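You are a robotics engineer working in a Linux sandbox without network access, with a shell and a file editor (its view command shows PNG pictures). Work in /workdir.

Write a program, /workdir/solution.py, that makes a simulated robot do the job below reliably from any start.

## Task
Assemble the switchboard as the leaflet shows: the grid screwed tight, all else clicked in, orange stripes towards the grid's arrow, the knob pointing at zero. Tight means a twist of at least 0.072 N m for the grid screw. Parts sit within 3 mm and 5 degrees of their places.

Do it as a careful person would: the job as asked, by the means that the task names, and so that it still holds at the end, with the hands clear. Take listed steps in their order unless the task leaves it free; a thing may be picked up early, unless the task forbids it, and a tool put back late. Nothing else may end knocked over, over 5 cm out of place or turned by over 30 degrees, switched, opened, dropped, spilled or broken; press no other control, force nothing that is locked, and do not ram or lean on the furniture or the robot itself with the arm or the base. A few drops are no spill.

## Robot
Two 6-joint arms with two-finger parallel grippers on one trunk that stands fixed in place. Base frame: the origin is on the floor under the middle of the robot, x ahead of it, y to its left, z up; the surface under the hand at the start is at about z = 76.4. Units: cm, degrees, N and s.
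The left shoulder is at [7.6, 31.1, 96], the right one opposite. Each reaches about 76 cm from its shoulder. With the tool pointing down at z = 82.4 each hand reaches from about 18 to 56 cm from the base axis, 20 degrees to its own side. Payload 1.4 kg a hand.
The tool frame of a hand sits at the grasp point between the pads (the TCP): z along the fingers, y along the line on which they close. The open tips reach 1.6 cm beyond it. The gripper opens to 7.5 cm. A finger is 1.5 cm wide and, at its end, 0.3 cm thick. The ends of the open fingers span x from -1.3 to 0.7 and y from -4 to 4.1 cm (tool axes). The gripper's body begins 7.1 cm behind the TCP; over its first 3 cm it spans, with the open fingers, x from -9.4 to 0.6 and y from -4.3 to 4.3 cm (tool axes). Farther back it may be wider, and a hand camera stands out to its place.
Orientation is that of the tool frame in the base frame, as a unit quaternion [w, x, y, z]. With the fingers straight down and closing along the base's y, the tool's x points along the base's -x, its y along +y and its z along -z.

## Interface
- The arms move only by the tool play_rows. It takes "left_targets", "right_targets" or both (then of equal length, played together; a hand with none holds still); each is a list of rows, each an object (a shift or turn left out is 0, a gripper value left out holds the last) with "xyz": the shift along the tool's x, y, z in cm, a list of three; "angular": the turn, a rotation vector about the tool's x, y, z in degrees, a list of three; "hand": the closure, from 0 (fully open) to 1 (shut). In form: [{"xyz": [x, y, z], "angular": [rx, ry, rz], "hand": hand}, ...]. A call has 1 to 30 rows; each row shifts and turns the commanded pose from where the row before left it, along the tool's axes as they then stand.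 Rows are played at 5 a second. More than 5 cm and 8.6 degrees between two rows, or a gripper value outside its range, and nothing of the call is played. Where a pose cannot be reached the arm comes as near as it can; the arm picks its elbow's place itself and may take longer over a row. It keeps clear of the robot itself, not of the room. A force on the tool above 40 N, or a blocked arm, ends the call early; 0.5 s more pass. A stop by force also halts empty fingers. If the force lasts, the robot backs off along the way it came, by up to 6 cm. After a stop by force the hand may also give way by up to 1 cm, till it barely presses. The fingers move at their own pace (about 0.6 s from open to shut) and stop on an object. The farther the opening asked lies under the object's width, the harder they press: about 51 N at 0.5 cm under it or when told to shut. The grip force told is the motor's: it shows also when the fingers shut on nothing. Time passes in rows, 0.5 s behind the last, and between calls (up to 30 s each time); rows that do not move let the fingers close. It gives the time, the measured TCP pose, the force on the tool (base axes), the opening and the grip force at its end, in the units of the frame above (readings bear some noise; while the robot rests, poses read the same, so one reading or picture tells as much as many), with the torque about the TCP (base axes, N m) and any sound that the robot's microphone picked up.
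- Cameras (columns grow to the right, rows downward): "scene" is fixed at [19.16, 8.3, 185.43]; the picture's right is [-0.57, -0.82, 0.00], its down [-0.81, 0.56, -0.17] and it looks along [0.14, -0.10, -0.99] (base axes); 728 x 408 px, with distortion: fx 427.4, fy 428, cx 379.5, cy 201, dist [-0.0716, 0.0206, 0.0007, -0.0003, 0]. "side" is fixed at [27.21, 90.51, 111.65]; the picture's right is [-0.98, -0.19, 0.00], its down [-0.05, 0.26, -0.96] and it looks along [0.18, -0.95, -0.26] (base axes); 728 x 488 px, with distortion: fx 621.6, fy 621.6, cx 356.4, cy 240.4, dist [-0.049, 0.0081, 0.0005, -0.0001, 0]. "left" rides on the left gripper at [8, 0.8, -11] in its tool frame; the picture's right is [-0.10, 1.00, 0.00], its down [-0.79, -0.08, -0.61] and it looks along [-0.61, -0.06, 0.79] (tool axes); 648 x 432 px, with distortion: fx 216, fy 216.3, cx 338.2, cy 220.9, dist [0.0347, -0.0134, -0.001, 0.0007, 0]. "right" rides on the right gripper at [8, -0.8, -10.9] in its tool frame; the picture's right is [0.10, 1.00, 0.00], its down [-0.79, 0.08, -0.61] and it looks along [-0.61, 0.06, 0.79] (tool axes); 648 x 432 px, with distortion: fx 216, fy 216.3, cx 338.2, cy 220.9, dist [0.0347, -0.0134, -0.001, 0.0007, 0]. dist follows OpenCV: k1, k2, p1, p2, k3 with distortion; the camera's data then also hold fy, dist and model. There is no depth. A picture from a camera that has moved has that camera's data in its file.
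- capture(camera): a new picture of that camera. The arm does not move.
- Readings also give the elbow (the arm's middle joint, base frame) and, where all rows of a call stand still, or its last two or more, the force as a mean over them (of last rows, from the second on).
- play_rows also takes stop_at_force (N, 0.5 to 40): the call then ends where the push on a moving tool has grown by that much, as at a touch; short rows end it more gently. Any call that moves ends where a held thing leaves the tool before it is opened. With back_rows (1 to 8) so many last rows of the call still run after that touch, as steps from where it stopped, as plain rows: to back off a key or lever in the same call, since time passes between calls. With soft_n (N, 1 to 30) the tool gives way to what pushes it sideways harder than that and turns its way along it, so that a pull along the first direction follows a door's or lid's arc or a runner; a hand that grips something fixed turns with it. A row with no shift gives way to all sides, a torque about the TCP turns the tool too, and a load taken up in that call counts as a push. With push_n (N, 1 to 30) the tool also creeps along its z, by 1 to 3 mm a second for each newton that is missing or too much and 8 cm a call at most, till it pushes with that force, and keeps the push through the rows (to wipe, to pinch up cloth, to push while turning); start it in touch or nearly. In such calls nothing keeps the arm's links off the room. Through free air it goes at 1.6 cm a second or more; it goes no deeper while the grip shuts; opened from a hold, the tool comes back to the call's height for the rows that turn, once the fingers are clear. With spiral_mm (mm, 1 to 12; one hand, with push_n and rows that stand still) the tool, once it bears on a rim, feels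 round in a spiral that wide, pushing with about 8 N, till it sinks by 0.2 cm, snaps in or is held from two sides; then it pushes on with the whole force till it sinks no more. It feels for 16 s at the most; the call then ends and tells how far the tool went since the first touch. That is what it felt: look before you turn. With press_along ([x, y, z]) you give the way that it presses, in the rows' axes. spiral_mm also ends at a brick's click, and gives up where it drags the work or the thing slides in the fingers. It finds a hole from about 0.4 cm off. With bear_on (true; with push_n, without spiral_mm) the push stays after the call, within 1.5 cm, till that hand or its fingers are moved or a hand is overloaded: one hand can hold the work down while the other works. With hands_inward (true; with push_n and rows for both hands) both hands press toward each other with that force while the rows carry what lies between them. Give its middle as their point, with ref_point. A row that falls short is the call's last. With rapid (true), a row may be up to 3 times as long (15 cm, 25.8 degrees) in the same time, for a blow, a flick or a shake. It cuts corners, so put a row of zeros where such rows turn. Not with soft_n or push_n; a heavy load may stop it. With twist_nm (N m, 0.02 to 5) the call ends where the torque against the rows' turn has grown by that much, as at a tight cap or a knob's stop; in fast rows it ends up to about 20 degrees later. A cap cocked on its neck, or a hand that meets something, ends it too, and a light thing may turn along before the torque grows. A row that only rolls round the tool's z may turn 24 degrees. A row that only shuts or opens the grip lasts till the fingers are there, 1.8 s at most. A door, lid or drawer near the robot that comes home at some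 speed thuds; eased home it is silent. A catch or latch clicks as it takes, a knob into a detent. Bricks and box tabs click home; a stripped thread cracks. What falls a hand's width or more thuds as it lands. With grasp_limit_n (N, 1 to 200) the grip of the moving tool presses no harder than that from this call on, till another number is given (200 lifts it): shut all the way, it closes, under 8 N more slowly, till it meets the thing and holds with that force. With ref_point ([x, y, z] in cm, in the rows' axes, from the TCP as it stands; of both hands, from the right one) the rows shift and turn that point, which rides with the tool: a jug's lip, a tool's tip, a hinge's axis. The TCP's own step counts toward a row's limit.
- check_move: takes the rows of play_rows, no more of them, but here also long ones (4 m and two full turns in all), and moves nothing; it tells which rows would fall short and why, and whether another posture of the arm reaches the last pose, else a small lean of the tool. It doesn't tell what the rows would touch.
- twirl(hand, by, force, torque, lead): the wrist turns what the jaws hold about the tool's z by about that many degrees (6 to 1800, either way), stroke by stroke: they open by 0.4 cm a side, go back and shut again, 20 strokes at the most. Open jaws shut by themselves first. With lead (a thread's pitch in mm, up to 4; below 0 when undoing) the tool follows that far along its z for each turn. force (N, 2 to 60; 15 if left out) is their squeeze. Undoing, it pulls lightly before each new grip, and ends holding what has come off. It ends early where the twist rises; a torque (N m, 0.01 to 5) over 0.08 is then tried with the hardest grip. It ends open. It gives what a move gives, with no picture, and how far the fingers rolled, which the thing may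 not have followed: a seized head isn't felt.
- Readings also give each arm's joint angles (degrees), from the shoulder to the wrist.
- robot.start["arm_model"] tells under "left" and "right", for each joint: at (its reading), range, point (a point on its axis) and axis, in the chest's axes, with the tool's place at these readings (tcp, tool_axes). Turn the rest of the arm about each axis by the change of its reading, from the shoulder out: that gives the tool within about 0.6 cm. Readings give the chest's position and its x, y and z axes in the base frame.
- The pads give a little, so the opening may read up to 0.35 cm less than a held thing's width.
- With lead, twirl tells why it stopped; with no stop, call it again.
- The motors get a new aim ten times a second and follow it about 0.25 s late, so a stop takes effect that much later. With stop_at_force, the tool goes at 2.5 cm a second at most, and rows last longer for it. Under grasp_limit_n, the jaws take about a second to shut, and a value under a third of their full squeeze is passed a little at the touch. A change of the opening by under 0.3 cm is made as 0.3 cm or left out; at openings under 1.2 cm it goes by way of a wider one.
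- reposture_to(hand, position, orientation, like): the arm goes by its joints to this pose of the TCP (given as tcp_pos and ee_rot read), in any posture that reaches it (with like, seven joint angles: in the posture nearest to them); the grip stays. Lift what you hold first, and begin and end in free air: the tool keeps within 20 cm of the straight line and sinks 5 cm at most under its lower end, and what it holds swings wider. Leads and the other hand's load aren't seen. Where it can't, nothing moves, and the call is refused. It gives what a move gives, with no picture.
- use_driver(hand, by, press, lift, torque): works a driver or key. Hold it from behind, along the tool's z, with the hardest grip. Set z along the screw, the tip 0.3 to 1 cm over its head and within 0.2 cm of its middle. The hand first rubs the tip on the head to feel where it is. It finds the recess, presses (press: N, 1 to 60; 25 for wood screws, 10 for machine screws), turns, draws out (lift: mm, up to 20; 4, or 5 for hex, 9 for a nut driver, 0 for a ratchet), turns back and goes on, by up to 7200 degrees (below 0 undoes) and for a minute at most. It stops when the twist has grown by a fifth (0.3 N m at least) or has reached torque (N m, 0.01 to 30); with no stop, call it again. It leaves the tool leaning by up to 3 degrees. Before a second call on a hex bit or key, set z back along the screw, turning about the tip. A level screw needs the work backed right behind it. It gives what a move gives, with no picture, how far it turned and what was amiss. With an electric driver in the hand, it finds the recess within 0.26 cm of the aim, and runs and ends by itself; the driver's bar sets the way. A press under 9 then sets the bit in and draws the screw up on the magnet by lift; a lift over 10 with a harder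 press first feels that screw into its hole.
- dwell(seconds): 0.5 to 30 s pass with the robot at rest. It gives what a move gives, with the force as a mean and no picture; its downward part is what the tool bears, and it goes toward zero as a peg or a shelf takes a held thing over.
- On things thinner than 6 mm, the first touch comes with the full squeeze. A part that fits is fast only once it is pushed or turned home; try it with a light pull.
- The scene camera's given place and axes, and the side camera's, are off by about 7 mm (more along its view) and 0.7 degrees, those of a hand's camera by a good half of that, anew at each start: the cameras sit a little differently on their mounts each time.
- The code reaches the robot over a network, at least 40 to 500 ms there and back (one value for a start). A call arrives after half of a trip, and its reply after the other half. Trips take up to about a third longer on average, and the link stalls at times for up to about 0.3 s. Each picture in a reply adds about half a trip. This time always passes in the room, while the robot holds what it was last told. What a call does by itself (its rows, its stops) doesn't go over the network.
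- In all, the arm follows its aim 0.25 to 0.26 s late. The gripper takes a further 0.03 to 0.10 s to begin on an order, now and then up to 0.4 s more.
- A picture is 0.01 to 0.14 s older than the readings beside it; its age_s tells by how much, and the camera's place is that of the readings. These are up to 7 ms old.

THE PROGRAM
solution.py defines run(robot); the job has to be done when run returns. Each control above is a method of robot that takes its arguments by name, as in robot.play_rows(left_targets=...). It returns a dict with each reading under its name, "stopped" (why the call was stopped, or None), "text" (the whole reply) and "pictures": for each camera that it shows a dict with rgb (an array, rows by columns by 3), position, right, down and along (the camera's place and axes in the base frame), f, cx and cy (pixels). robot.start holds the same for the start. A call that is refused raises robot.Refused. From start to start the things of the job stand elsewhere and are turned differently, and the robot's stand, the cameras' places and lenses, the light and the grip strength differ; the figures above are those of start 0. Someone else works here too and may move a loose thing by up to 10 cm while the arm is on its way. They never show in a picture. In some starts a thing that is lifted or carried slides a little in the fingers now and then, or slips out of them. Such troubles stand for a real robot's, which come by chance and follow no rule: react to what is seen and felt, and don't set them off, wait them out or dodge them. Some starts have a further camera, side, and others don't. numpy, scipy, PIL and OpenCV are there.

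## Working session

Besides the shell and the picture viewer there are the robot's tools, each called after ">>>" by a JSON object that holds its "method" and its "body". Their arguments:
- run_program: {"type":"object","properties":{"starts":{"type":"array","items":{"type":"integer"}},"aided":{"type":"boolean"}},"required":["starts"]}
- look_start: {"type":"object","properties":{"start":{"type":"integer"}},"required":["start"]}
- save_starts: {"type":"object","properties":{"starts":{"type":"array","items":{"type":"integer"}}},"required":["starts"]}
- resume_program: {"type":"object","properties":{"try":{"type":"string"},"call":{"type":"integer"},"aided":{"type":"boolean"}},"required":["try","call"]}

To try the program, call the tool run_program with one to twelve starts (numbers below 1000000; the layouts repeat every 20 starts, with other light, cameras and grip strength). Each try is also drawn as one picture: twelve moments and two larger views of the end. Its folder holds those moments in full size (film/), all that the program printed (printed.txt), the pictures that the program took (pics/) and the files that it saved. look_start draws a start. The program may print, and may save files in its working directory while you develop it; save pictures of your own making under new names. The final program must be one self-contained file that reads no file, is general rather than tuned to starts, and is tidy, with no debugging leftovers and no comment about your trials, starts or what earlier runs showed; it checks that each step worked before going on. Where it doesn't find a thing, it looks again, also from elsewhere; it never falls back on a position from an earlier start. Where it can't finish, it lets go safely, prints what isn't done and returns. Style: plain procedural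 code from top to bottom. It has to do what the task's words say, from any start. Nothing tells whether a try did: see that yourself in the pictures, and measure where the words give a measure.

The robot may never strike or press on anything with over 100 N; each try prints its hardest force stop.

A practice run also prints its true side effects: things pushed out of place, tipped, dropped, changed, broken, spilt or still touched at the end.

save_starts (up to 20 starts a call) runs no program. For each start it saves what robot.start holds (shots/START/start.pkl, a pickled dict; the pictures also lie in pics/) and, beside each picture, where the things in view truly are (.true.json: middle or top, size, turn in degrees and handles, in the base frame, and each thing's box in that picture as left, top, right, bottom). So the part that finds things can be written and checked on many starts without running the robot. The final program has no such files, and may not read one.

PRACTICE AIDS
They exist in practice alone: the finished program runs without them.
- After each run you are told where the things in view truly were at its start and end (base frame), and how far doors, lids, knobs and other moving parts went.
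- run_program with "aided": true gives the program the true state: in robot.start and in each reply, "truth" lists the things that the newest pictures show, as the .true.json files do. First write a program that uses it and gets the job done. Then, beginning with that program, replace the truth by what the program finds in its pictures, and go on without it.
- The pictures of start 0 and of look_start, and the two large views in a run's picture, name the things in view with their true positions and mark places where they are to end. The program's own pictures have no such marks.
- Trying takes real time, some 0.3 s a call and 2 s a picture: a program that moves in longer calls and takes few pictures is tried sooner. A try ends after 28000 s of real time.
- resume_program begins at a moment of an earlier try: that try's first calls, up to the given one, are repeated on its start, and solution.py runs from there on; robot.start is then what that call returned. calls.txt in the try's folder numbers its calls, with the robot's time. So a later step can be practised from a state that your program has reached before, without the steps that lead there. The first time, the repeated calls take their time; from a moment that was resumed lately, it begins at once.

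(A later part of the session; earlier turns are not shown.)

>>> {"method": "run_program", "body": {"starts": [60,62,63,64,65,68,70,72,74,77,78,79], "aided": true}}

```text
start 60: the program ran to its end; ended at 2110 s after 1090 calls; force stops 0; side effects: none; picture: runs/053_start60/film.png
truly, at the start (base frame, cm): surface box middle [44.5, 7.0, 79.1], turned -90.0 degrees; module grid middle [58.0, 31.5, 78.8], turned -90.0 degrees; grid screw middle [63.5, 2.2, 78.1], turned -90.0 degrees; grid screw middle [63.5, -2.2, 78.1], turned -90.0 degrees; rocker switch module middle [43.0, 22.0, 79.0], turned -90.0 degrees; rocker switch module middle [43.0, 27.8, 79.0], turned -90.0 degrees; rocker switch module middle [43.0, 33.6, 79.0], turned -90.0 degrees; rocker switch module middle [43.0, 39.4, 79.0], turned -90.0 degrees; red indicator module middle [32.1, -28.2, 78.3], turned 180.0 degrees; black fuse module middle [38.6, -22.4, 78.5], turned -3.0 degrees; three-pin module middle [28.7, -17.8, 77.8], turned 57.0 degrees; fan regulator module middle [46.2, -22.0, 79.1], turned -90.0 degrees; regulator knob middle [46.6, -14.4, 78.1], turned -170.0 degrees; face plate middle [58.5, -18.5, 78.7], turned -90.0 degrees; yellow t-shirt middle [37.7, -57.7, 77.5], its own corners (two of the hem, then the upper outer ends) [[48.6, -55.0, 77.7], [48.5, -62.5, 77.2], [40.6, -64.4, 77.3], [40.6, -51.4, 77.5]], the middle of its top edge [48.8, -57.3, 77.3], 29% lying open; switchboard kit board middle [50.0, 7.0, 77.2], turned -90.0 degrees
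truly, at the end (base frame, cm): surface box middle [46.5, 8.3, 79.1], turned -86.0 degrees; module grid middle [46.6, 8.3, 81.1], turned -86.0 degrees; grid screw middle [47.1, 0.5, 80.5], turned -83.0 degrees; grid screw middle [46.0, 16.1, 80.5], turned -90.0 degrees; rocker switch module middle [50.2, 13.7, 81.2], turned -86.0 degrees; rocker switch module middle [50.4, 11.1, 81.2], turned -86.0 degrees; rocker switch module middle [50.5, 8.5, 81.3], turned -86.0 degrees; rocker switch module middle [50.7, 5.9, 81.2], turned -86.0 degrees; red indicator module middle [50.8, 3.3, 81.1], turned 94.0 degrees; black fuse module middle [42.7, 8.0, 81.2], turned -86.0 degrees; three-pin module middle [42.5, 11.9, 80.9], turned -86.0 degrees; fan regulator module middle [43.0, 4.1, 81.4], turned -86.0 degrees; regulator knob middle [43.0, 4.1, 83.2], turned -86.0 degrees; face plate middle [46.6, 8.3, 81.8], turned -86.0 degrees; yellow t-shirt middle [37.7, -57.7, 77.5], its own corners (two of the hem, then the upper outer ends) [[48.6, -55.0, 77.7], [48.5, -62.5, 77.2], [40.6, -64.4, 77.3], [40.6, -51.4, 77.5]], the middle of its top edge [48.8, -57.3, 77.3], 29% lying open; switchboard kit board middle [50.0, 7.0, 77.2], turned -90.0 degrees
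truly, parts that move: right tool box catch turns from 0 (shut) to 100 (open) degrees: 0 at the start, 0 to 0 on the way, 0 at the end

start 62: the program ran to its end; ended at 2146 s after 1333 calls; force stops 0; side effects: none; picture: runs/053_start62/film.png
truly, at the start (base frame, cm): surface box middle [44.0, -11.6, 79.1], turned -89.0 degrees; module grid middle [57.0, 13.2, 78.8], turned -89.0 degrees; grid screw middle [63.1, -16.0, 78.1], turned -89.0 degrees; grid screw middle [63.2, -20.4, 78.1], turned -89.0 degrees; rocker switch module middle [42.2, 3.4, 79.0], turned -89.0 degrees; rocker switch module middle [42.1, 9.2, 79.0], turned -89.0 degrees; rocker switch module middle [42.0, 15.0, 79.0], turned -89.0 degrees; rocker switch module middle [41.8, 20.8, 79.0], turned -89.0 degrees; red indicator module middle [32.9, -29.2, 78.5], turned 148.0 degrees; black fuse module middle [45.7, -42.1, 78.5], turned 67.0 degrees; three-pin module middle [42.9, -35.2, 78.7], turned -45.0 degrees; fan regulator module middle [31.6, -46.0, 78.8], turned 164.0 degrees; regulator knob middle [40.8, -28.3, 78.1], turned 78.0 degrees; face plate middle [58.5, -36.8, 78.7], turned -89.0 degrees; switchboard kit board middle [49.5, -11.5, 77.2], turned -89.0 degrees; cross screwdriver middle [57.0, -11.4, 78.8], turned -88.0 degrees
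truly, at the end (base frame, cm): surface box middle [44.4, -10.0, 79.1], turned -89.0 degrees; module grid middle [44.5, -9.8, 81.1], turned -89.0 degrees; grid screw middle [44.6, -17.7, 80.5], turned -122.0 degrees; grid screw middle [44.3, -2.2, 80.5], turned -98.0 degrees; rocker switch module middle [48.3, -4.6, 81.2], turned -88.0 degrees; rocker switch module middle [48.4, -7.2, 81.2], turned -89.0 degrees; rocker switch module middle [48.5, -9.8, 81.3], turned -89.0 degrees; rocker switch module middle [48.5, -12.4, 81.2], turned -89.0 degrees; red indicator module middle [48.6, -15.0, 81.2], turned -89.0 degrees; black fuse module middle [40.7, -9.9, 81.1], turned -89.0 degrees; three-pin module middle [40.6, -6.0, 80.9], turned -89.0 degrees; fan regulator module middle [40.7, -13.8, 81.4], turned -89.0 degrees; regulator knob middle [40.7, -13.8, 83.2], turned -88.0 degrees; face plate middle [44.5, -9.8, 81.8], turned -89.0 degrees; switchboard kit board middle [49.5, -11.5, 77.2], turned -89.0 degrees

start 63: the program ran to its end; ended at 2119 s after 1120 calls; force stops 0; side effects: none; picture: runs/053_start63/film.png
truly, at the start (base frame, cm): surface box middle [39.5, 2.0, 79.1], turned -90.0 degrees; module grid middle [53.0, 26.5, 78.8], turned -90.0 degrees; grid screw middle [58.5, -2.8, 78.1], turned -90.0 degrees; grid screw middle [62.7, -11.0, 77.2], turned -62.0 degrees; rocker switch module middle [38.0, 17.0, 79.0], turned -90.0 degrees; rocker switch module middle [38.0, 22.8, 79.0], turned -90.0 degrees; rocker switch module middle [38.0, 28.6, 79.0], turned -90.0 degrees; rocker switch module middle [38.0, 34.4, 79.0], turned -90.0 degrees; red indicator module middle [26.5, -14.4, 78.2], turned 180.0 degrees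; black fuse module middle [31.3, -21.6, 78.5], turned 144.0 degrees; three-pin module middle [32.6, -29.6, 78.7], turned -84.0 degrees; fan regulator module middle [39.5, -25.4, 79.1], turned -95.0 degrees; regulator knob middle [39.8, -18.9, 78.1], turned -14.0 degrees; face plate middle [53.5, -23.5, 78.7], turned -90.0 degrees; switchboard kit board middle [45.0, 2.0, 77.2], turned -90.0 degrees; cross screwdriver middle [52.5, 1.9, 78.8], turned -90.0 degrees
truly, at the end (base frame, cm): surface box middle [40.6, 0.9, 79.1], turned -85.0 degrees; module grid middle [40.7, 1.0, 81.1], turned -85.0 degrees; grid screw middle [41.3, -6.9, 80.5], turned -134.0 degrees; grid screw middle [39.9, 8.6, 80.5], turned -13.0 degrees; rocker switch module middle [44.1, 6.5, 81.2], turned -85.0 degrees; rocker switch module middle [44.4, 3.9, 81.2], turned -84.0 degrees; rocker switch module middle [44.6, 1.3, 81.2], turned -85.0 degrees; rocker switch module middle [44.9, -1.3, 81.2], turned -85.0 degrees; red indicator module middle [45.1, -3.8, 81.0], turned -85.0 degrees; black fuse module middle [36.8, 0.6, 81.2], turned 96.0 degrees; three-pin module middle [36.4, 4.5, 80.9], turned -85.0 degrees; fan regulator module middle [37.2, -3.3, 81.4], turned -85.0 degrees; regulator knob middle [37.2, -3.3, 83.2], turned -84.0 degrees; face plate middle [40.7, 1.0, 81.8], turned -85.0 degrees; yellow t-shirt middle [32.6, -62.8, 77.5], its own corners (two of the hem, then the upper outer ends) [[43.6, -60.0, 77.7], [43.5, -67.5, 77.2], [35.6, -69.4, 77.3], [35.6, -56.4, 77.5]], the middle of its top edge [43.8, -62.3, 77.3], 29% lying open; right tool box catch middle [58.8, -62.7, 89.6], turned to 0.0 degrees (shut 0.0, open 100.0)
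truly, parts that move: right tool box catch turns from 0 (shut) to 100 (open) degrees: 0 at the start, 0 to 0 on the way, 0 at the end

start 64: the program ran to its end; ended at 1436 s after 807 calls; force stops 0; side effects: none; picture: runs/053_start64/film.png
truly, at the start (base frame, cm): surface box middle [34.8, 7.4, 79.1], turned -90.0 degrees; module grid middle [48.1, 32.0, 78.8], turned -90.0 degrees; grid screw middle [53.9, 2.7, 78.1], turned -90.0 degrees; grid screw middle [53.9, -1.7, 78.1], turned -90.0 degrees; rocker switch module middle [33.2, 22.3, 79.0], turned -90.0 degrees; rocker switch module middle [33.2, 28.1, 79.0], turned -90.0 degrees; rocker switch module middle [33.1, 33.9, 79.0], turned -90.0 degrees; rocker switch module middle [33.1, 39.7, 79.0], turned -90.0 degrees; red indicator module middle [19.9, -7.5, 77.6], turned 25.0 degrees; black fuse module middle [19.6, -15.1, 77.6], turned -155.0 degrees; three-pin module middle [18.4, -24.4, 77.8], turned 91.0 degrees; fan regulator module middle [36.8, -21.6, 79.1], turned -90.0 degrees; regulator knob middle [26.0, -15.6, 78.1], turned 100.0 degrees; face plate middle [49.1, -18.0, 78.7], turned -90.0 degrees; switchboard kit board middle [40.3, 7.4, 77.2], turned -90.0 degrees; cross screwdriver middle [47.8, 7.4, 78.8], turned -89.0 degrees
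truly, at the end (base frame, cm): surface box middle [34.4, 8.3, 79.1], turned -88.0 degrees; module grid middle [34.4, 8.4, 81.1], turned -88.0 degrees; grid screw middle [34.1, 16.1, 80.5], turned -74.0 degrees; grid screw middle [34.7, 0.6, 80.5], turned -74.0 degrees; rocker switch module middle [38.1, 13.8, 81.2], turned -88.0 degrees; rocker switch module middle [38.2, 11.2, 81.3], turned -88.0 degrees; rocker switch module middle [38.3, 8.6, 81.2], turned -88.0 degrees; rocker switch module middle [38.4, 6.0, 81.2], turned -88.0 degrees; red indicator module middle [38.5, 3.4, 81.0], turned -88.0 degrees; black fuse module middle [30.5, 8.3, 81.1], turned 92.0 degrees; three-pin module middle [30.3, 12.2, 80.9], turned -88.0 degrees; fan regulator module middle [30.6, 4.4, 81.4], turned -88.0 degrees; regulator knob middle [30.6, 4.4, 83.2], turned -87.0 degrees; face plate middle [34.4, 8.4, 81.8], turned -88.0 degrees; yellow t-shirt middle [27.7, -57.7, 77.5], its own corners (two of the hem, then the upper outer ends) [[38.6, -55.0, 77.7], [38.5, -62.5, 77.2], [30.6, -64.4, 77.3], [30.6, -51.4, 77.5]], the middle of its top edge [38.8, -57.3, 77.3], 29% lying open; right tool box catch middle [53.8, -57.7, 89.6], turned to 0.0 degrees (shut 0.0, open 100.0)
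truly, parts that move: right tool box catch turns from 0 (shut) to 100 (open) degrees: 0 at the start, 0 to 0 on the way, 0 at the end

start 65: the program ran to its end; ended at 1648 s after 858 calls; force stops 0; side effects: none; picture: runs/053_start65/film.png
truly, at the start (base frame, cm): surface box middle [39.5, -13.0, 79.1], turned -90.0 degrees; module grid middle [53.0, 11.5, 78.8], turned -90.0 degrees; grid screw middle [58.7, -14.8, 77.6], turned -9.0 degrees; grid screw middle [58.5, -22.2, 78.1], turned -90.0 degrees; rocker switch module middle [38.0, 2.0, 79.0], turned -90.0 degrees; rocker switch module middle [38.0, 7.8, 79.0], turned -90.0 degrees; rocker switch module middle [38.0, 13.6, 79.0], turned -90.0 degrees; rocker switch module middle [38.0, 19.4, 79.0], turned -90.0 degrees; red indicator module middle [25.9, -28.3, 78.0], turned 166.0 degrees; black fuse module middle [26.1, -43.2, 77.6], turned 167.0 degrees; three-pin module middle [33.5, -42.0, 78.7], turned -90.0 degrees; fan regulator module middle [41.2, -42.0, 79.1], turned -90.0 degrees; regulator knob middle [41.8, -27.3, 78.1], turned 19.0 degrees; face plate middle [53.5, -38.5, 78.7], turned -90.0 degrees; switchboard kit board middle [45.0, -13.0, 77.2], turned -90.0 degrees; cross screwdriver middle [52.5, -13.1, 78.8], turned -90.0 degrees
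truly, at the end (base frame, cm): surface box middle [39.7, -13.1, 79.1], turned -89.0 degrees; module grid middle [39.7, -13.0, 81.1], turned -89.0 degrees; grid screw middle [39.6, -5.3, 80.5], turned 101.0 degrees; grid screw middle [39.9, -20.9, 80.5], turned 46.0 degrees; rocker switch module middle [43.5, -7.8, 81.2], turned -89.0 degrees; rocker switch module middle [43.6, -10.4, 81.2], turned -89.0 degrees; rocker switch module middle [43.6, -13.0, 81.2], turned -89.0 degrees; rocker switch module middle [43.6, -15.6, 81.2], turned -89.0 degrees; red indicator module middle [43.7, -18.2, 81.0], turned -89.0 degrees; black fuse module middle [35.8, -13.1, 81.1], turned -89.0 degrees; three-pin module middle [35.7, -9.2, 80.9], turned -89.0 degrees; fan regulator module middle [35.8, -17.0, 81.4], turned -89.0 degrees; regulator knob middle [35.8, -17.0, 83.2], turned -89.0 degrees; face plate middle [39.7, -13.0, 81.8], turned -89.0 degrees; switchboard kit board middle [45.1, -13.0, 77.2], turned -90.0 degrees; cross screwdriver middle [52.6, -13.0, 78.8], turned -89.0 degrees

start 68: the program ran to its end; ended at 1601 s after 980 calls; force stops 0; side effects: none; picture: runs/053_start68/film.png
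truly, at the start (base frame, cm): surface box middle [39.5, -13.0, 79.1], turned -90.0 degrees; module grid middle [53.0, 11.5, 78.8], turned -90.0 degrees; grid screw middle [63.0, -14.7, 77.2], turned -21.0 degrees; grid screw middle [63.8, -21.9, 77.1], turned 79.0 degrees; rocker switch module middle [38.0, 2.0, 79.0], turned -90.0 degrees; rocker switch module middle [38.0, 7.8, 79.0], turned -90.0 degrees; rocker switch module middle [38.0, 13.6, 79.0], turned -90.0 degrees; rocker switch module middle [38.0, 19.4, 79.0], turned -90.0 degrees; red indicator module middle [34.1, -33.6, 78.5], turned 139.0 degrees; black fuse module middle [34.1, -43.8, 78.5], turned -16.0 degrees; three-pin module middle [25.7, -40.1, 78.3], turned -59.0 degrees; fan regulator module middle [41.2, -42.0, 79.1], turned -90.0 degrees; regulator knob middle [40.1, -32.8, 78.1], turned 34.0 degrees; face plate middle [53.5, -38.5, 78.7], turned -90.0 degrees; switchboard kit board middle [45.0, -13.0, 77.2], turned -90.0 degrees; cross screwdriver middle [52.5, -13.0, 78.8], turned -90.0 degrees
truly, at the end (base frame, cm): surface box middle [38.9, -13.1, 79.1], turned -89.0 degrees; module grid middle [38.9, -13.1, 81.1], turned -89.0 degrees; grid screw middle [38.8, -5.3, 80.5], turned -59.0 degrees; grid screw middle [39.1, -20.9, 80.5], turned -121.0 degrees; rocker switch module middle [42.7, -7.8, 81.2], turned -88.0 degrees; rocker switch module middle [42.7, -10.4, 81.2], turned -89.0 degrees; rocker switch module middle [42.8, -13.0, 81.2], turned -88.0 degrees; rocker switch module middle [42.8, -15.5, 81.3], turned -88.0 degrees; red indicator module middle [42.9, -18.2, 81.1], turned 91.0 degrees; black fuse module middle [35.0, -13.1, 81.2], turned 92.0 degrees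; three-pin module middle [34.9, -9.3, 80.9], turned -89.0 degrees; fan regulator module middle [35.1, -17.1, 81.4], turned -89.0 degrees; regulator knob middle [35.1, -17.1, 83.2], turned -88.0 degrees; face plate middle [38.9, -13.1, 81.8], turned -89.0 degrees; switchboard kit board middle [45.0, -13.0, 77.2], turned -90.0 degrees; cross screwdriver middle [52.5, -13.0, 78.8], turned -89.0 degrees

start 70: the program ran to its end; ended at 1796 s after 1029 calls; force stops 0; side effects: none; picture: runs/053_start70/film.png
truly, at the start (base frame, cm): surface box middle [39.5, -13.0, 79.1], turned -90.0 degrees; module grid middle [53.0, 11.5, 78.8], turned -90.0 degrees; grid screw middle [63.7, -19.5, 77.1], turned -1.0 degrees; grid screw middle [61.7, -26.9, 77.6], turned 37.0 degrees; rocker switch module middle [38.0, 2.0, 79.0], turned -90.0 degrees; rocker switch module middle [38.0, 7.8, 79.0], turned -90.0 degrees; rocker switch module middle [38.0, 13.6, 79.0], turned -90.0 degrees; rocker switch module middle [38.0, 19.4, 79.0], turned -90.0 degrees; red indicator module middle [29.8, -26.9, 78.5], turned 171.0 degrees; black fuse module middle [29.4, -35.1, 78.5], turned -56.0 degrees; three-pin module middle [32.6, -43.9, 78.7], turned -104.0 degrees; fan regulator module middle [41.2, -45.8, 79.1], turned -74.0 degrees; regulator knob middle [41.0, -30.5, 78.1], turned -90.0 degrees; face plate middle [53.5, -38.5, 78.7], turned -90.0 degrees; switchboard kit board middle [45.0, -13.0, 77.2], turned -90.0 degrees; cross screwdriver middle [52.5, -13.1, 78.8], turned -90.0 degrees
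truly, at the end (base frame, cm): surface box middle [39.5, -11.8, 79.1], turned -86.0 degrees; module grid middle [39.6, -11.7, 81.1], turned -86.0 degrees; grid screw middle [39.0, -4.0, 80.5], turned -168.0 degrees; grid screw middle [40.1, -19.6, 80.5], turned -168.0 degrees; rocker switch module middle [43.2, -6.2, 81.2], turned -86.0 degrees; rocker switch module middle [43.3, -8.8, 81.2], turned -86.0 degrees; rocker switch module middle [43.5, -11.4, 81.2], turned -86.0 degrees; rocker switch module middle [43.7, -14.0, 81.2], turned -86.0 degrees; red indicator module middle [43.8, -16.6, 81.1], turned 94.0 degrees; black fuse module middle [35.7, -11.9, 81.1], turned 94.0 degrees; three-pin module middle [35.4, -8.1, 80.9], turned -86.0 degrees; fan regulator module middle [36.0, -15.9, 81.4], turned -86.0 degrees; regulator knob middle [36.0, -15.9, 83.2], turned -86.0 degrees; face plate middle [39.6, -11.7, 81.8], turned -86.0 degrees; switchboard kit board middle [45.0, -13.0, 77.2], turned -90.0 degrees; cross screwdriver middle [52.5, -13.0, 78.8], turned -89.0 degrees
truly, parts that move: right tool box catch turns from 0 (shut) to 100 (open) degrees: 0 at the start, 0 to 0 on the way, 0 at the end

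start 72: the program ran to its end; ended at 1763 s after 939 calls; force stops 0; side effects: none; picture: runs/053_start72/film.png
truly, at the start (base frame, cm): surface box middle [39.8, -4.6, 79.1], turned -90.0 degrees; module grid middle [53.3, 19.9, 78.8], turned -90.0 degrees; grid screw middle [61.5, -6.1, 77.7], turned 161.0 degrees; grid screw middle [58.8, -13.8, 78.1], turned -90.0 degrees; rocker switch module middle [38.3, 10.4, 79.0], turned -90.0 degrees; rocker switch module middle [38.3, 16.2, 79.0], turned -90.0 degrees; rocker switch module middle [38.3, 22.0, 79.0], turned -90.0 degrees; rocker switch module middle [38.4, 27.8, 79.0], turned -90.0 degrees; red indicator module middle [24.8, -25.5, 77.6], turned 77.0 degrees; black fuse module middle [24.3, -38.8, 77.6], turned -152.0 degrees; three-pin module middle [33.6, -35.7, 78.7], turned 40.0 degrees; fan regulator module middle [36.0, -25.7, 79.1], turned 134.0 degrees; regulator knob middle [42.5, -24.7, 78.1], turned 25.0 degrees; face plate middle [53.7, -30.1, 78.7], turned -90.0 degrees; switchboard kit board middle [45.3, -4.6, 77.2], turned -90.0 degrees; cross screwdriver middle [52.8, -4.7, 78.8], turned -90.0 degrees
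truly, at the end (base frame, cm): surface box middle [39.9, -3.0, 79.1], turned -86.0 degrees; module grid middle [39.9, -2.9, 81.1], turned -86.0 degrees; grid screw middle [39.4, 4.8, 80.5], turned 151.0 degrees; grid screw middle [40.4, -10.7, 80.5], turned -127.0 degrees; rocker switch module middle [43.5, 2.6, 81.2], turned -86.0 degrees; rocker switch module middle [43.7, 0.0, 81.2], turned -86.0 degrees; rocker switch module middle [43.9, -2.6, 81.2], turned -86.0 degrees; rocker switch module middle [44.0, -5.2, 81.2], turned -86.0 degrees; red indicator module middle [44.2, -7.8, 81.0], turned -86.0 degrees; black fuse module middle [36.1, -3.1, 81.2], turned 94.0 degrees; three-pin module middle [35.8, 0.8, 80.9], turned -86.0 degrees; fan regulator module middle [36.3, -7.0, 81.4], turned -86.0 degrees; regulator knob middle [36.3, -7.0, 83.2], turned -86.0 degrees; face plate middle [39.9, -2.9, 81.8], turned -86.0 degrees; yellow t-shirt middle [32.6, -72.8, 77.5], its own corners (two of the hem, then the upper outer ends) [[43.6, -70.0, 77.7], [43.5, -77.5, 77.2], [35.6, -79.4, 77.3], [35.5, -66.4, 77.5]], the middle of its top edge [43.8, -72.3, 77.3], 29% lying open; switchboard kit board middle [45.3, -4.6, 77.2], turned -90.0 degrees

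start 74: the program ran to its end; ended at 1401 s after 854 calls; force stops 0; side effects: none; picture: runs/053_start74/film.png
truly, at the start (base frame, cm): surface box middle [39.5, 2.0, 79.1], turned -90.0 degrees; module grid middle [53.0, 26.5, 78.8], turned -90.0 degrees; grid screw middle [58.5, -2.8, 78.1], turned -90.0 degrees; grid screw middle [58.5, -7.2, 78.1], turned -90.0 degrees; rocker switch module middle [38.0, 17.0, 79.0], turned -90.0 degrees; rocker switch module middle [38.0, 22.8, 79.0], turned -90.0 degrees; rocker switch module middle [38.0, 28.6, 79.0], turned -90.0 degrees; rocker switch module middle [38.0, 34.4, 79.0], turned -90.0 degrees; red indicator module middle [36.5, -33.6, 78.5], turned -148.0 degrees; black fuse module middle [42.6, -33.5, 78.5], turned -7.0 degrees; three-pin module middle [32.0, -26.8, 78.7], turned -90.0 degrees; fan regulator module middle [23.2, -19.0, 78.2], turned -109.0 degrees; regulator knob middle [34.5, -19.1, 78.1], turned -140.0 degrees; face plate middle [53.5, -23.5, 78.7], turned -90.0 degrees; switchboard kit board middle [45.0, 2.0, 77.2], turned -90.0 degrees; cross screwdriver middle [52.5, 1.9, 78.8], turned -90.0 degrees
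truly, at the end (base frame, cm): surface box middle [37.5, 1.5, 79.1], turned -100.0 degrees; module grid middle [37.6, 1.5, 81.1], turned -100.0 degrees; grid screw middle [36.1, -6.2, 80.5], turned -107.0 degrees; grid screw middle [38.9, 9.1, 80.5], turned -91.0 degrees; rocker switch module middle [42.3, 6.0, 81.3], turned -100.0 degrees; rocker switch module middle [41.9, 3.4, 81.2], turned -100.0 degrees; rocker switch module middle [41.4, 0.9, 81.2], turned -100.0 degrees; rocker switch module middle [41.0, -1.7, 81.2], turned -100.0 degrees; red indicator module middle [40.6, -4.3, 81.1], turned 80.0 degrees; black fuse module middle [33.8, 2.2, 81.2], turned -101.0 degrees; three-pin module middle [34.4, 6.1, 80.9], turned -100.0 degrees; fan regulator module middle [33.1, -1.6, 81.4], turned -100.0 degrees; regulator knob middle [33.1, -1.6, 83.2], turned -100.0 degrees; face plate middle [37.6, 1.5, 81.8], turned -100.0 degrees; yellow t-shirt middle [32.6, -62.8, 77.5], its own corners (two of the hem, then the upper outer ends) [[43.6, -60.0, 77.7], [43.5, -67.5, 77.2], [35.6, -69.4, 77.3], [35.6, -56.4, 77.5]], the middle of its top edge [43.8, -62.3, 77.3], 29% lying open; right tool box catch middle [58.8, -62.7, 89.6], turned to 0.0 degrees (shut 0.0, open 100.0)
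truly, parts that move: right tool box catch turns from 0 (shut) to 100 (open) degrees: 0 at the start, 0 to 0 on the way, 0 at the end

start 77: the program ran to its end; ended at 1313 s after 807 calls; force stops 0; side effects: none; picture: runs/053_start77/film.png
truly, at the start (base frame, cm): surface box middle [37.8, -5.3, 79.1], turned -89.0 degrees; module grid middle [50.9, 19.4, 78.8], turned -89.0 degrees; rocker switch module middle [36.0, 9.6, 79.0], turned -89.0 degrees; rocker switch module middle [35.9, 15.4, 79.0], turned -89.0 degrees; rocker switch module middle [35.9, 21.2, 79.0], turned -89.0 degrees; rocker switch module middle [35.8, 27.0, 79.0], turned -89.0 degrees; red indicator module middle [31.0, -30.9, 78.5], turned -159.0 degrees; black fuse module middle [24.1, -23.2, 77.6], turned -87.0 degrees; three-pin module middle [29.6, -41.3, 78.7], turned -155.0 degrees; fan regulator module middle [39.4, -38.7, 79.1], turned 119.0 degrees; regulator knob middle [39.5, -22.8, 78.1], turned -89.0 degrees; face plate middle [52.2, -30.6, 78.7], turned -89.0 degrees; switchboard kit board middle [43.3, -5.2, 77.2], turned -89.0 degrees; cross screwdriver middle [50.8, -5.2, 78.8], turned -89.0 degrees
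truly, at the end (base frame, cm): surface box middle [38.1, -5.1, 79.1], turned -88.0 degrees; module grid middle [38.0, -5.2, 81.1], turned -88.0 degrees; grid screw middle [37.8, 2.7, 80.5], turned 140.0 degrees; rocker switch module middle [41.8, 0.1, 81.2], turned -88.0 degrees; rocker switch module middle [41.8, -2.5, 81.2], turned -88.0 degrees; rocker switch module middle [41.9, -5.1, 81.2], turned -88.0 degrees; rocker switch module middle [42.0, -7.6, 81.2], turned -88.0 degrees; red indicator module middle [42.1, -10.2, 81.0], turned -89.0 degrees; black fuse module middle [34.1, -5.3, 81.2], turned 92.0 degrees; three-pin module middle [34.0, -1.4, 80.9], turned -88.0 degrees; fan regulator module middle [34.2, -9.2, 81.4], turned -88.0 degrees; regulator knob middle [34.2, -9.2, 83.2], turned -88.0 degrees; face plate middle [38.0, -5.2, 81.8], turned -88.0 degrees; yellow t-shirt middle [32.6, -72.8, 77.5], its own corners (two of the hem, then the upper outer ends) [[43.6, -70.0, 77.7], [43.5, -77.5, 77.2], [35.6, -79.4, 77.3], [35.5, -66.4, 77.5]], the middle of its top edge [43.8, -72.3, 77.3], 29% lying open; switchboard kit board middle [43.3, -5.2, 77.2], turned -89.0 degrees

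start 78: the program ran to its end; ended at 1443 s after 843 calls; force stops 0; side effects: none; picture: runs/053_start78/film.png
truly, at the start (base frame, cm): surface box middle [34.5, -8.0, 79.1], turned -90.0 degrees; module grid middle [48.0, 16.5, 78.8], turned -90.0 degrees; grid screw middle [53.5, -12.8, 78.1], turned -90.0 degrees; grid screw middle [53.5, -17.2, 78.1], turned -90.0 degrees; rocker switch module middle [33.0, 7.0, 79.0], turned -90.0 degrees; rocker switch module middle [33.0, 12.8, 79.0], turned -90.0 degrees; rocker switch module middle [33.0, 18.6, 79.0], turned -90.0 degrees; rocker switch module middle [33.0, 24.4, 79.0], turned -90.0 degrees; red indicator module middle [24.5, -43.3, 78.5], turned -179.0 degrees; black fuse module middle [33.5, -29.7, 78.5], turned -90.0 degrees; three-pin module middle [21.2, -32.3, 78.3], turned 174.0 degrees; fan regulator module middle [28.9, -24.1, 79.1], turned 0.0 degrees; regulator knob middle [34.4, -22.3, 78.1], turned 78.0 degrees; face plate middle [48.5, -33.5, 78.7], turned -90.0 degrees; switchboard kit board middle [40.0, -8.0, 77.2], turned -90.0 degrees; cross screwdriver middle [47.5, -8.1, 78.8], turned -90.0 degrees
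truly, at the end (base frame, cm): surface box middle [34.4, -7.7, 79.1], turned -92.0 degrees; module grid middle [34.3, -7.6, 81.1], turned -92.0 degrees; grid screw middle [34.1, -15.5, 80.5], turned -124.0 degrees; grid screw middle [34.6, 0.1, 80.5], turned 93.0 degrees; rocker switch module middle [38.4, -2.6, 81.2], turned -92.0 degrees; rocker switch module middle [38.3, -5.2, 81.2], turned -92.0 degrees; rocker switch module middle [38.2, -7.8, 81.2], turned -92.0 degrees; rocker switch module middle [38.1, -10.4, 81.2], turned -92.0 degrees; red indicator module middle [38.0, -13.0, 81.0], turned -92.0 degrees; black fuse module middle [30.4, -7.5, 81.1], turned -92.0 degrees; three-pin module middle [30.5, -3.6, 80.9], turned -92.0 degrees; fan regulator module middle [30.3, -11.4, 81.4], turned -92.0 degrees; regulator knob middle [30.3, -11.4, 83.2], turned -92.0 degrees; face plate middle [34.3, -7.6, 81.8], turned -92.0 degrees; switchboard kit board middle [40.0, -8.0, 77.2], turned -90.0 degrees; yellow t-shirt middle [27.6, -72.8, 77.5], its own corners (two of the hem, then the upper outer ends) [[38.6, -70.0, 77.7], [38.5, -77.5, 77.2], [30.6, -79.4, 77.3], [30.5, -66.4, 77.5]], the middle of its top edge [38.8, -72.3, 77.3], 29% lying open

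start 79: the program ran to its end; ended at 1582 s after 861 calls; force stops 0; side effects: none; picture: runs/053_start79/film.png
truly, at the start (base frame, cm): surface box middle [33.2, 7.7, 79.1], turned -88.0 degrees; module grid middle [46.0, 32.6, 78.8], turned -88.0 degrees; grid screw middle [56.4, 3.6, 77.2], turned 74.0 degrees; grid screw middle [57.7, -1.9, 76.7], turned -49.0 degrees; rocker switch module middle [31.3, 22.7, 79.0], turned -88.0 degrees; rocker switch module middle [31.1, 28.5, 79.0], turned -88.0 degrees; rocker switch module middle [31.0, 34.3, 79.0], turned -88.0 degrees; rocker switch module middle [30.8, 40.1, 79.0], turned -88.0 degrees; red indicator module middle [19.1, -22.4, 77.9], turned 172.0 degrees; black fuse module middle [34.8, -18.4, 78.5], turned 40.0 degrees; three-pin module middle [30.8, -28.3, 78.7], turned -16.0 degrees; fan regulator module middle [34.6, -10.4, 79.1], turned 24.0 degrees; regulator knob middle [26.5, -6.5, 78.1], turned 44.0 degrees; face plate middle [47.9, -17.4, 78.7], turned -88.0 degrees; switchboard kit board middle [38.7, 7.9, 77.2], turned -88.0 degrees; cross screwdriver middle [46.2, 8.0, 78.8], turned -88.0 degrees
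truly, at the end (base frame, cm): surface box middle [32.7, 8.2, 79.1], turned -93.0 degrees; module grid middle [32.7, 8.3, 81.1], turned -93.0 degrees; grid screw middle [32.3, 0.4, 80.5], turned 177.0 degrees; grid screw middle [33.1, 16.0, 80.5], turned -84.0 degrees; rocker switch module middle [36.9, 13.3, 81.2], turned -93.0 degrees; rocker switch module middle [36.8, 10.7, 81.2], turned -93.0 degrees; rocker switch module middle [36.6, 8.1, 81.2], turned -93.0 degrees; rocker switch module middle [36.4, 5.5, 81.2], turned -93.0 degrees; red indicator module middle [36.3, 2.9, 81.1], turned -93.0 degrees; black fuse module middle [28.8, 8.5, 81.2], turned 87.0 degrees; three-pin module middle [29.0, 12.4, 80.9], turned -93.0 degrees; fan regulator module middle [28.6, 4.6, 81.4], turned -93.0 degrees; regulator knob middle [28.6, 4.6, 83.2], turned -93.0 degrees; face plate middle [32.7, 8.3, 81.8], turned -93.0 degrees; yellow t-shirt middle [27.6, -57.8, 77.5], its own corners (two of the hem, then the upper outer ends) [[38.6, -55.0, 77.7], [38.5, -62.5, 77.2], [30.6, -64.4, 77.3], [30.6, -51.4, 77.5]], the middle of its top edge [38.8, -57.3, 77.3], 29% lying open; right tool box catch middle [53.8, -57.7, 89.6], turned to 0.0 degrees (shut 0.0, open 100.0)
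truly, parts that move: right tool box catch turns from 0 (shut) to 100 (open) degrees: 0 at the start, 0 to 0 on the way, 0 at the end
```

```bash
cd /workdir; for f in runs/053_*/log.txt; do echo "== $f"; grep -E "take False|NONE|FIT \w+ -> False|TIGHTEN -> False|put_home False|Error|left the tool|AUDIT|Not done|limit at|TIME UP|out of reach|thud|END" $f | sed -E 's/ +/ /g' | cut -c1-130 | head -14; done
```

```text
== runs/053_start60/log.txt
 1899 c967 put_home False off [ 0.09 -0.04 2.52 -0.12 -0.02 -0.49] TRUE d[ 0.03 0.08 -0.06] yaw 3 tilt 0
 2102 c1089 AUDIT rocker [ 0.17 -0.07 0. ] yaw 0.0 tilt 0 rocker [ 0.19 -0.08 0. ] yaw 0.0 tilt 1 indicator [ 0.04 -0.09 0.05] yaw
 2109 c1090 END cpu 208 pics 210
== runs/053_start62/log.txt
 1145 c601 take False w 6.17 g 0.0 moved [-0.01 -0.01 -0.02 0.65 -2.73 -0.21] TRUE d[ 0.1 -0.08 0.05] yaw -121 tilt 90
 1628 c931 put_home False off [ 0.09 0.02 2.76 0.08 -0.1 0.2 ] TRUE d[ 0.05 0.11 -0.1 ] yaw 2 tilt 0
 1814 c1077 put_home False off [ 0.05 0.06 2.62 -0.05 0.15 -0.23] TRUE d[ 0.1 0.02 -0.06] yaw 2 tilt 1
 1993 c1220 put_home False off [ 0.03 0.01 2.76 0.07 0.11 -0.15] TRUE d[ 0. 0.06 -0.09] yaw 2 tilt 0
 2140 c1332 AUDIT grid [0.1 0.2 0. ] yaw 0.0 tilt 0 plate [0.1 0.2 0. ] yaw 0.0 tilt 0 knob [0.13 0.17 0.05] yaw 1.0 tilt 0 rocker
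 2146 c1333 END cpu 271 pics 245
== runs/053_start63/log.txt
 419 c203 said: stopped in row 3 (left hand): the held thing left the tool
 657 c357 put_home False off [ -0.1 -0.04 2.77 -7.07 5.76 149.81] TRUE d[-0.16 2.45 -0.08] yaw 150 tilt 8
 2112 c1119 AUDIT rocker [0.19 0.03 0. ] yaw 0.0 tilt 1 indicator [ 0.17 0.13 -0.05] yaw 0.0 tilt 0
 2119 c1120 END cpu 256 pics 213
== runs/053_start64/log.txt
 1428 c806 AUDIT rocker [-0. 0.17 0.1 ] yaw 0.0 tilt 1
 1436 c807 END cpu 165 pics 179
== runs/053_start65/log.txt
 1642 c857 AUDIT
 1648 c858 END cpu 191 pics 185
== runs/053_start68/log.txt
 1529 c928 said: stopped in row 5 (right hand): the held thing left the tool
 1529 c928 put_home False off [ 13.99 -17.36 -3.42 -0.05 0.5 -1.04] TRUE d[ 0.61 -7.13 0.47] yaw 0 tilt 0
 1595 c979 AUDIT rocker [0. 0.03 0. ] yaw 1.0 tilt 2 rocker [-0.04 0.13 0.1 ] yaw 1.0 tilt 2 indicator [0.01 0.03 0.05] yaw 0.0 ti
 1600 c980 END cpu 216 pics 208
== runs/053_start70/log.txt
 202 c107 said: stopped in row 4 (right hand): the held thing left the tool
 238 c124 take False w 1.7 g 0.0 moved [ 0.05 -0.47 0.32 0. 0.03 1.2 ] TRUE d[-0.24 0.45 -0.17] yaw -53 tilt 78
 271 c140 take False w 1.7 g 0.1 moved [ 0.17 -0.25 0.11 -1.35 -0.54 9.32] TRUE d[ 1.2 4.5 -0.17] yaw -9 tilt 78
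 310 c156 plan NONE
 310 c156 plan NONE
 310 c156 plan NONE
 336 c161 plan NONE
 336 c161 plan NONE
 336 c161 plan NONE
 356 c165 plan NONE
 356 c165 plan NONE
 356 c165 plan NONE
 505 c237 take False w 1.7 g 0.0 moved [ 0.09 0.2 0.03 -0.25 0.82 -1.3 ] TRUE d[-0.26 -0.4 -0. ] yaw -176 tilt 78
 538 c253 take False w 1.7 g 0.0 moved [ 0.12 0.11 0.08 -0.29 0.92 1.11] TRUE d[-0.25 -0.54 -0.02] yaw -177 tilt 78
== runs/053_start72/log.txt
 262 c124 take False w 2.4 g 0.1 moved [-0. 0. 0. 0. 0. 0.] TRUE d[2.39 4.57 0.04] yaw -126 tilt 78
 1756 c938 AUDIT knob [0.03 0.16 0.05] yaw 0.0 tilt 0 rocker [0.1 0.13 0. ] yaw 0.0 tilt 2 fuse [0.1 0.17 0.1 ] yaw 0.0 tilt 2 soc
 1763 c939 END cpu 217 pics 199
== runs/053_start74/log.txt
 1160 c685 take False w 4.54 g 0.0 slip [-0. 0. -0.05 -0. -0.07 0. ] TRUE d[ 0.01 0.07 -3.45] yaw -20 tilt 0
 1161 c686 said: stopped in row 1 (right hand): the held thing left the tool
 1283 c767 said: stopped in row 5 (right hand): the held thing left the tool
 1283 c767 take False w 0.0 g 44.6 moved [ 0. -0.05 -0.44 -0.26 0.77 0.09] TRUE d[-0.37 -0. 0.51] yaw 0 tilt 0
 1394 c853 AUDIT indicator [0.16 0.03 0.05] yaw 0.0 tilt 2 fuse [0.13 0.05 0.1 ] yaw -1.0 tilt 2
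 1401 c854 END cpu 181 pics 185
== runs/053_start77/log.txt
 1307 c806 AUDIT scr? rocker [-0.11 -0.13 0. ] yaw 0.0 tilt 1
 1313 c807 END cpu 177 pics 175
== runs/053_start78/log.txt
 1436 c842 AUDIT
 1443 c843 END cpu 197 pics 178
== runs/053_start79/log.txt
 1577 c860 AUDIT
 1582 c861 END cpu 240 pics 201
```

```bash
cd /workdir; L=70 W=130 X="^ *[0-9]* c[0-9]* *\. p" ./sec 053 62 plate | head -75; grep AUDIT runs/053_start{60,62,72}/log.txt | sed -E 's/ +/ /g' | cut -c1-520
```

```text
c785 FIT plate
c789 inspect True plate[58.9, -37.2, 78.9] yaw 1 tilt 0 TRUE d[0.06 0. -0.06] yaw 1 tilt 0
c789 plan right HOME cost 1.7 tilt 0 hold 0 w1.4 open 3.0 pad [0.4 1.22] lean 0 away [-1.96 -0.38 2.]
c799 take True w 1.52 g 57.3 slip [-0.19 0. -0.14 0.05 0.09 -0.34] TRUE d[0.09 0.3 -0.13] yaw 1 tilt 0
c809 line_up True off [0.07 0. 2.32 0.1 -0.13 -0.11] TRUE d[0.09 0.03 -0.05] yaw 1 tilt 0
c814 press 4 lev [2. 3. -0.] drift 0.03 bend 0.2 F 3 h 0.70
c820 press 4 lev [2. 3. -0.] drift 0.04 bend 0.3 F 3 h 0.71
c825 press 4 lev [2. 3. -0.] drift 0.01 bend 0.2 F 3 h 0.70
c831 press 4 lev [2. 3. -0.] drift 0.06 bend 0.2 F 4 h 0.74
c837 press 4 lev [2. 3. -0.] drift 0.04 bend 0.1 F 3 h 0.73
c842 press 4 lev [2. 3. -0.] drift 0.02 bend 0.2 F 4 h 0.74
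c851 line_up True off [-0.01 -0.09 2.3 -0.02 0.05 -0.04] TRUE d[0.05 0.01 -0.04] yaw 1 tilt 0
c855 press 4 lev [2. 3. -0.] drift 0.09 bend 0.0 F 4 h 0.72
c861 press 4 lev [2. 3. -0.] drift 0.05 bend 0.2 F 3 h 0.73
c866 press 4 lev [2. 3. -0.] drift 0.01 bend 0.3 F 3 h 0.70
c871 press 4 lev [2. 3. -0.] drift 0.02 bend 0.2 F 4 h 0.71
c877 press 4 lev [2. 3. -0.] drift 0.07 bend 0.3 F 3 h 0.70
c883 press 4 lev [2. 3. -0.] drift 0.05 bend 0.2 F 4 h 0.72
c895 line_up True off [-0.07 0.02 2.24 -0.11 -0.01 0.17] TRUE d[0.01 -0.01 -0.08] yaw 2 tilt 0
c899 press 4 lev [2. 3. -0.] drift 0.03 bend 0.1 F 3 h 0.69
c905 press 4 lev [2. 3. -0.] drift 0.03 bend 0.2 F 3 h 0.68
c911 press 4 lev [2. 3. -0.] drift 0.02 bend 0.1 F 4 h 0.75
c917 press 4 lev [2. 3. -0.] drift 0.08 bend 0.1 F 4 h 0.68
c923 press 4 lev [2. 3. -0.] drift 0.13 bend 0.0 F 3 h 0.68
c929 press 4 lev [2. 3. -0.] drift 0.07 bend 0.2 F 4 h 0.69
c931 put_home False off [0.09 0.02 2.76 0.08 -0.1 0.2] TRUE d[0.05 0.11 -0.1] yaw 2 tilt 0
c937 set_down plate[44.6, -31.5, 78.6] yaw 1 tilt 0
c941 inspect True plate[44.6, -31.4, 78.9] yaw 1 tilt 0 TRUE d[0.14 0.04 -0.07] yaw 1 tilt 0
c941 plan right HOME cost 1.3 tilt 12 hold 12 w1.4 open 3.0 pad [0.4 1.22] lean 0 away [0. 0. 3.5]
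c949 take True w 1.49 g 56.7 slip [0.04 0.01 0.02 -0.13 0.14 -0.04] TRUE d[0.07 0. -0.03] yaw 1 tilt 0
c958 line_up True off [0.07 -0. 2.34 -0.12 -0.2 0.24] TRUE d[0.08 -0.04 -0.08] yaw 2 tilt 0
c961 press 4 lev [-1. -0. -0.] drift 0.02 bend 0.0 F 3 h 0.69
c967 press 4 lev [-1. 0. -0.] drift 0.03 bend 0.2 F 3 h 0.71
c973 press 4 lev [-1. -0. -0.] drift 0.05 bend 0.1 F 4 h 0.74
c979 press 4 lev [-1. -0. -0.] drift 0.04 bend 0.1 F 4 h 0.71
c983 press 4 lev [-1. 0. -0.] drift 0.06 bend 0.0 F 3 h 0.69
c988 press 4 lev [-1. 0. -0.] drift 0.02 bend 0.4 F 4 h 0.70
c998 line_up True off [0.07 -0.04 2.24 0.05 0.02 0.11] TRUE d[0.09 0. -0.07] yaw 2 tilt 0
c1003 press 4 lev [-1. -0. -0.] drift 0.05 bend 0.1 F 4 h 0.76
c1008 press 4 lev [-1. -0. -0.] drift 0.08 bend 0.2 F 3 h 0.74
c1012 press 4 lev [-1. -0. -0.] drift 0.05 bend 0.3 F 3 h 0.71
c1018 press 4 lev [-1. -0. -0.] drift 0.04 bend 0.0 F 4 h 0.76
c1024 press 4 lev [-1. -0. -0.] drift 0.01 bend 0.1 F 4 h 0.75
c1030 press 4 lev [-1. -0. -0.] drift 0.02 bend 0.0 F 4 h 0.74
c1043 line_up True off [-0.01 0.06 2.27 0.03 -0.04 -0.01] TRUE d[0.07 0.02 -0.] yaw 2 tilt 0
c1047 press 4 lev [-1. -0. -0.] drift 0.10 bend 0.1 F 4 h 0.67
c1051 press 4 lev [-1. -0. -0.] drift 0.05 bend 0.2 F 4 h 0.67
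c1057 press 4 lev [-1. -0. -0.] drift 0.02 bend 0.1 F 3 h 0.67
c1063 press 4 lev [-1. -0. 0.] drift 0.03 bend 0.2 F 4 h 0.62
c1069 press 4 lev [-1. -0. -0.] drift 0.04 bend 0.1 F 4 h 0.67
c1075 press 4 lev [-1. -0. -0.] drift 0.02 bend 0.0 F 3 h 0.65
c1077 put_home False off [0.05 0.06 2.62 -0.05 0.15 -0.23] TRUE d[0.1 0.02 -0.06] yaw 2 tilt 1
c1083 set_down plate[44.6, -31.5, 78.6] yaw 1 tilt 0
c1087 inspect True plate[44.7, -31.4, 78.9] yaw 2 tilt 0 TRUE d[0.05 -0. -0.11] yaw 2 tilt 0
c1087 plan right HOME cost 1.7 tilt 0 hold 0 w1.4 open 3.0 pad [0.4 1.22] lean 0 away [0. 0. 3.5]
c1097 take True w 1.52 g 57.3 slip [0.12 0. -0.04 -0.02 -0. -0.11] TRUE d[0.11 0.01 -0.1] yaw 2 tilt 0
c1106 line_up True off [0.11 -0.01 2.35 0.07 -0.1 0.06] TRUE d[0.04 -0.02 -0.08] yaw 2 tilt 0
c1109 press 4 lev [2. 3. -0.] drift 0.07 bend 0.1 F 4 h 0.73
c1115 press 4 lev [2. 3. -0.] drift 0.02 bend 0.0 F 3 h 0.78
c1119 press 4 lev [2. 3. -0.] drift 0.09 bend 0.2 F 3 h 0.72
c1125 press 4 lev [2. 3. -0.] drift 0.06 bend 0.2 F 4 h 0.73
c1130 press 4 lev [2. 3. -0.] drift 0.11 bend 0.3 F 4 h 0.69
c1134 press 4 lev [2. 3. -0.] drift 0.05 bend 0.1 F 3 h 0.71
c1145 line_up True off [0.04 0.05 2.35 0.02 0.08 0.14] TRUE d[0.1 -0.08 -0.08] yaw 2 tilt 0
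c1150 press 4 lev [2. 3. -0.] drift 0.01 bend 0.4 F 4 h 0.79
c1154 press 4 lev [2. 3. -0.] drift 0.06 bend 0.2 F 4 h 0.71
c1159 press 4 lev [2. 3. -0.] drift 0.08 bend 0.0 F 3 h 0.75
c1165 press 4 lev [1. 3. -0.] drift 0.05 bend 0.2 F 4 h 0.78
c1171 press 4 lev [2. 3. -0.] drift 0.01 bend 0.0 F 3 h 0.73
c1177 press 4 lev [2. 3. -0.] drift 0.06 bend 0.3 F 4 h 0.75
runs/053_start60/log.txt: 2102 c1089 AUDIT rocker [ 0.17 -0.07 0. ] yaw 0.0 tilt 0 rocker [ 0.19 -0.08 0. ] yaw 0.0 tilt 1 indicator [ 0.04 -0.09 0.05] yaw 0.0 tilt 2 fuse [ 0.09 -0.03 0.1 ] yaw 0.0 tilt 3
runs/053_start62/log.txt: 2140 c1332 AUDIT grid [0.1 0.2 0. ] yaw 0.0 tilt 0 plate [0.1 0.2 0. ] yaw 0.0 tilt 0 knob [0.13 0.17 0.05] yaw 1.0 tilt 0 rocker [0.16 0.13 0. ] yaw 0.0 tilt 0 rocker [0.2 0.13 0.1 ] yaw 0.0 tilt 1 rocker [0.15 0.13 0. ] yaw 0.0 tilt 1 indicator [0.21 0.13 0.15] yaw 0.0 tilt 1 fuse [0.2 0.16 0. ] yaw 0.0 tilt 0 socket [0.17 0.17 0. ] yaw 0.0 tilt 0 regulator [0.13 0.17 0. ] yaw 0.0 tilt 0
runs/053_start72/log.txt: 1756 c938 AUDIT knob [0.03 0.16 0.05] yaw 0.0 tilt 0 rocker [0.1 0.13 0. ] yaw 0.0 tilt 2 fuse [0.1 0.17 0.1 ] yaw 0.0 tilt 2 socket [0.08 0.18 0. ] yaw 0.0 tilt 0
```

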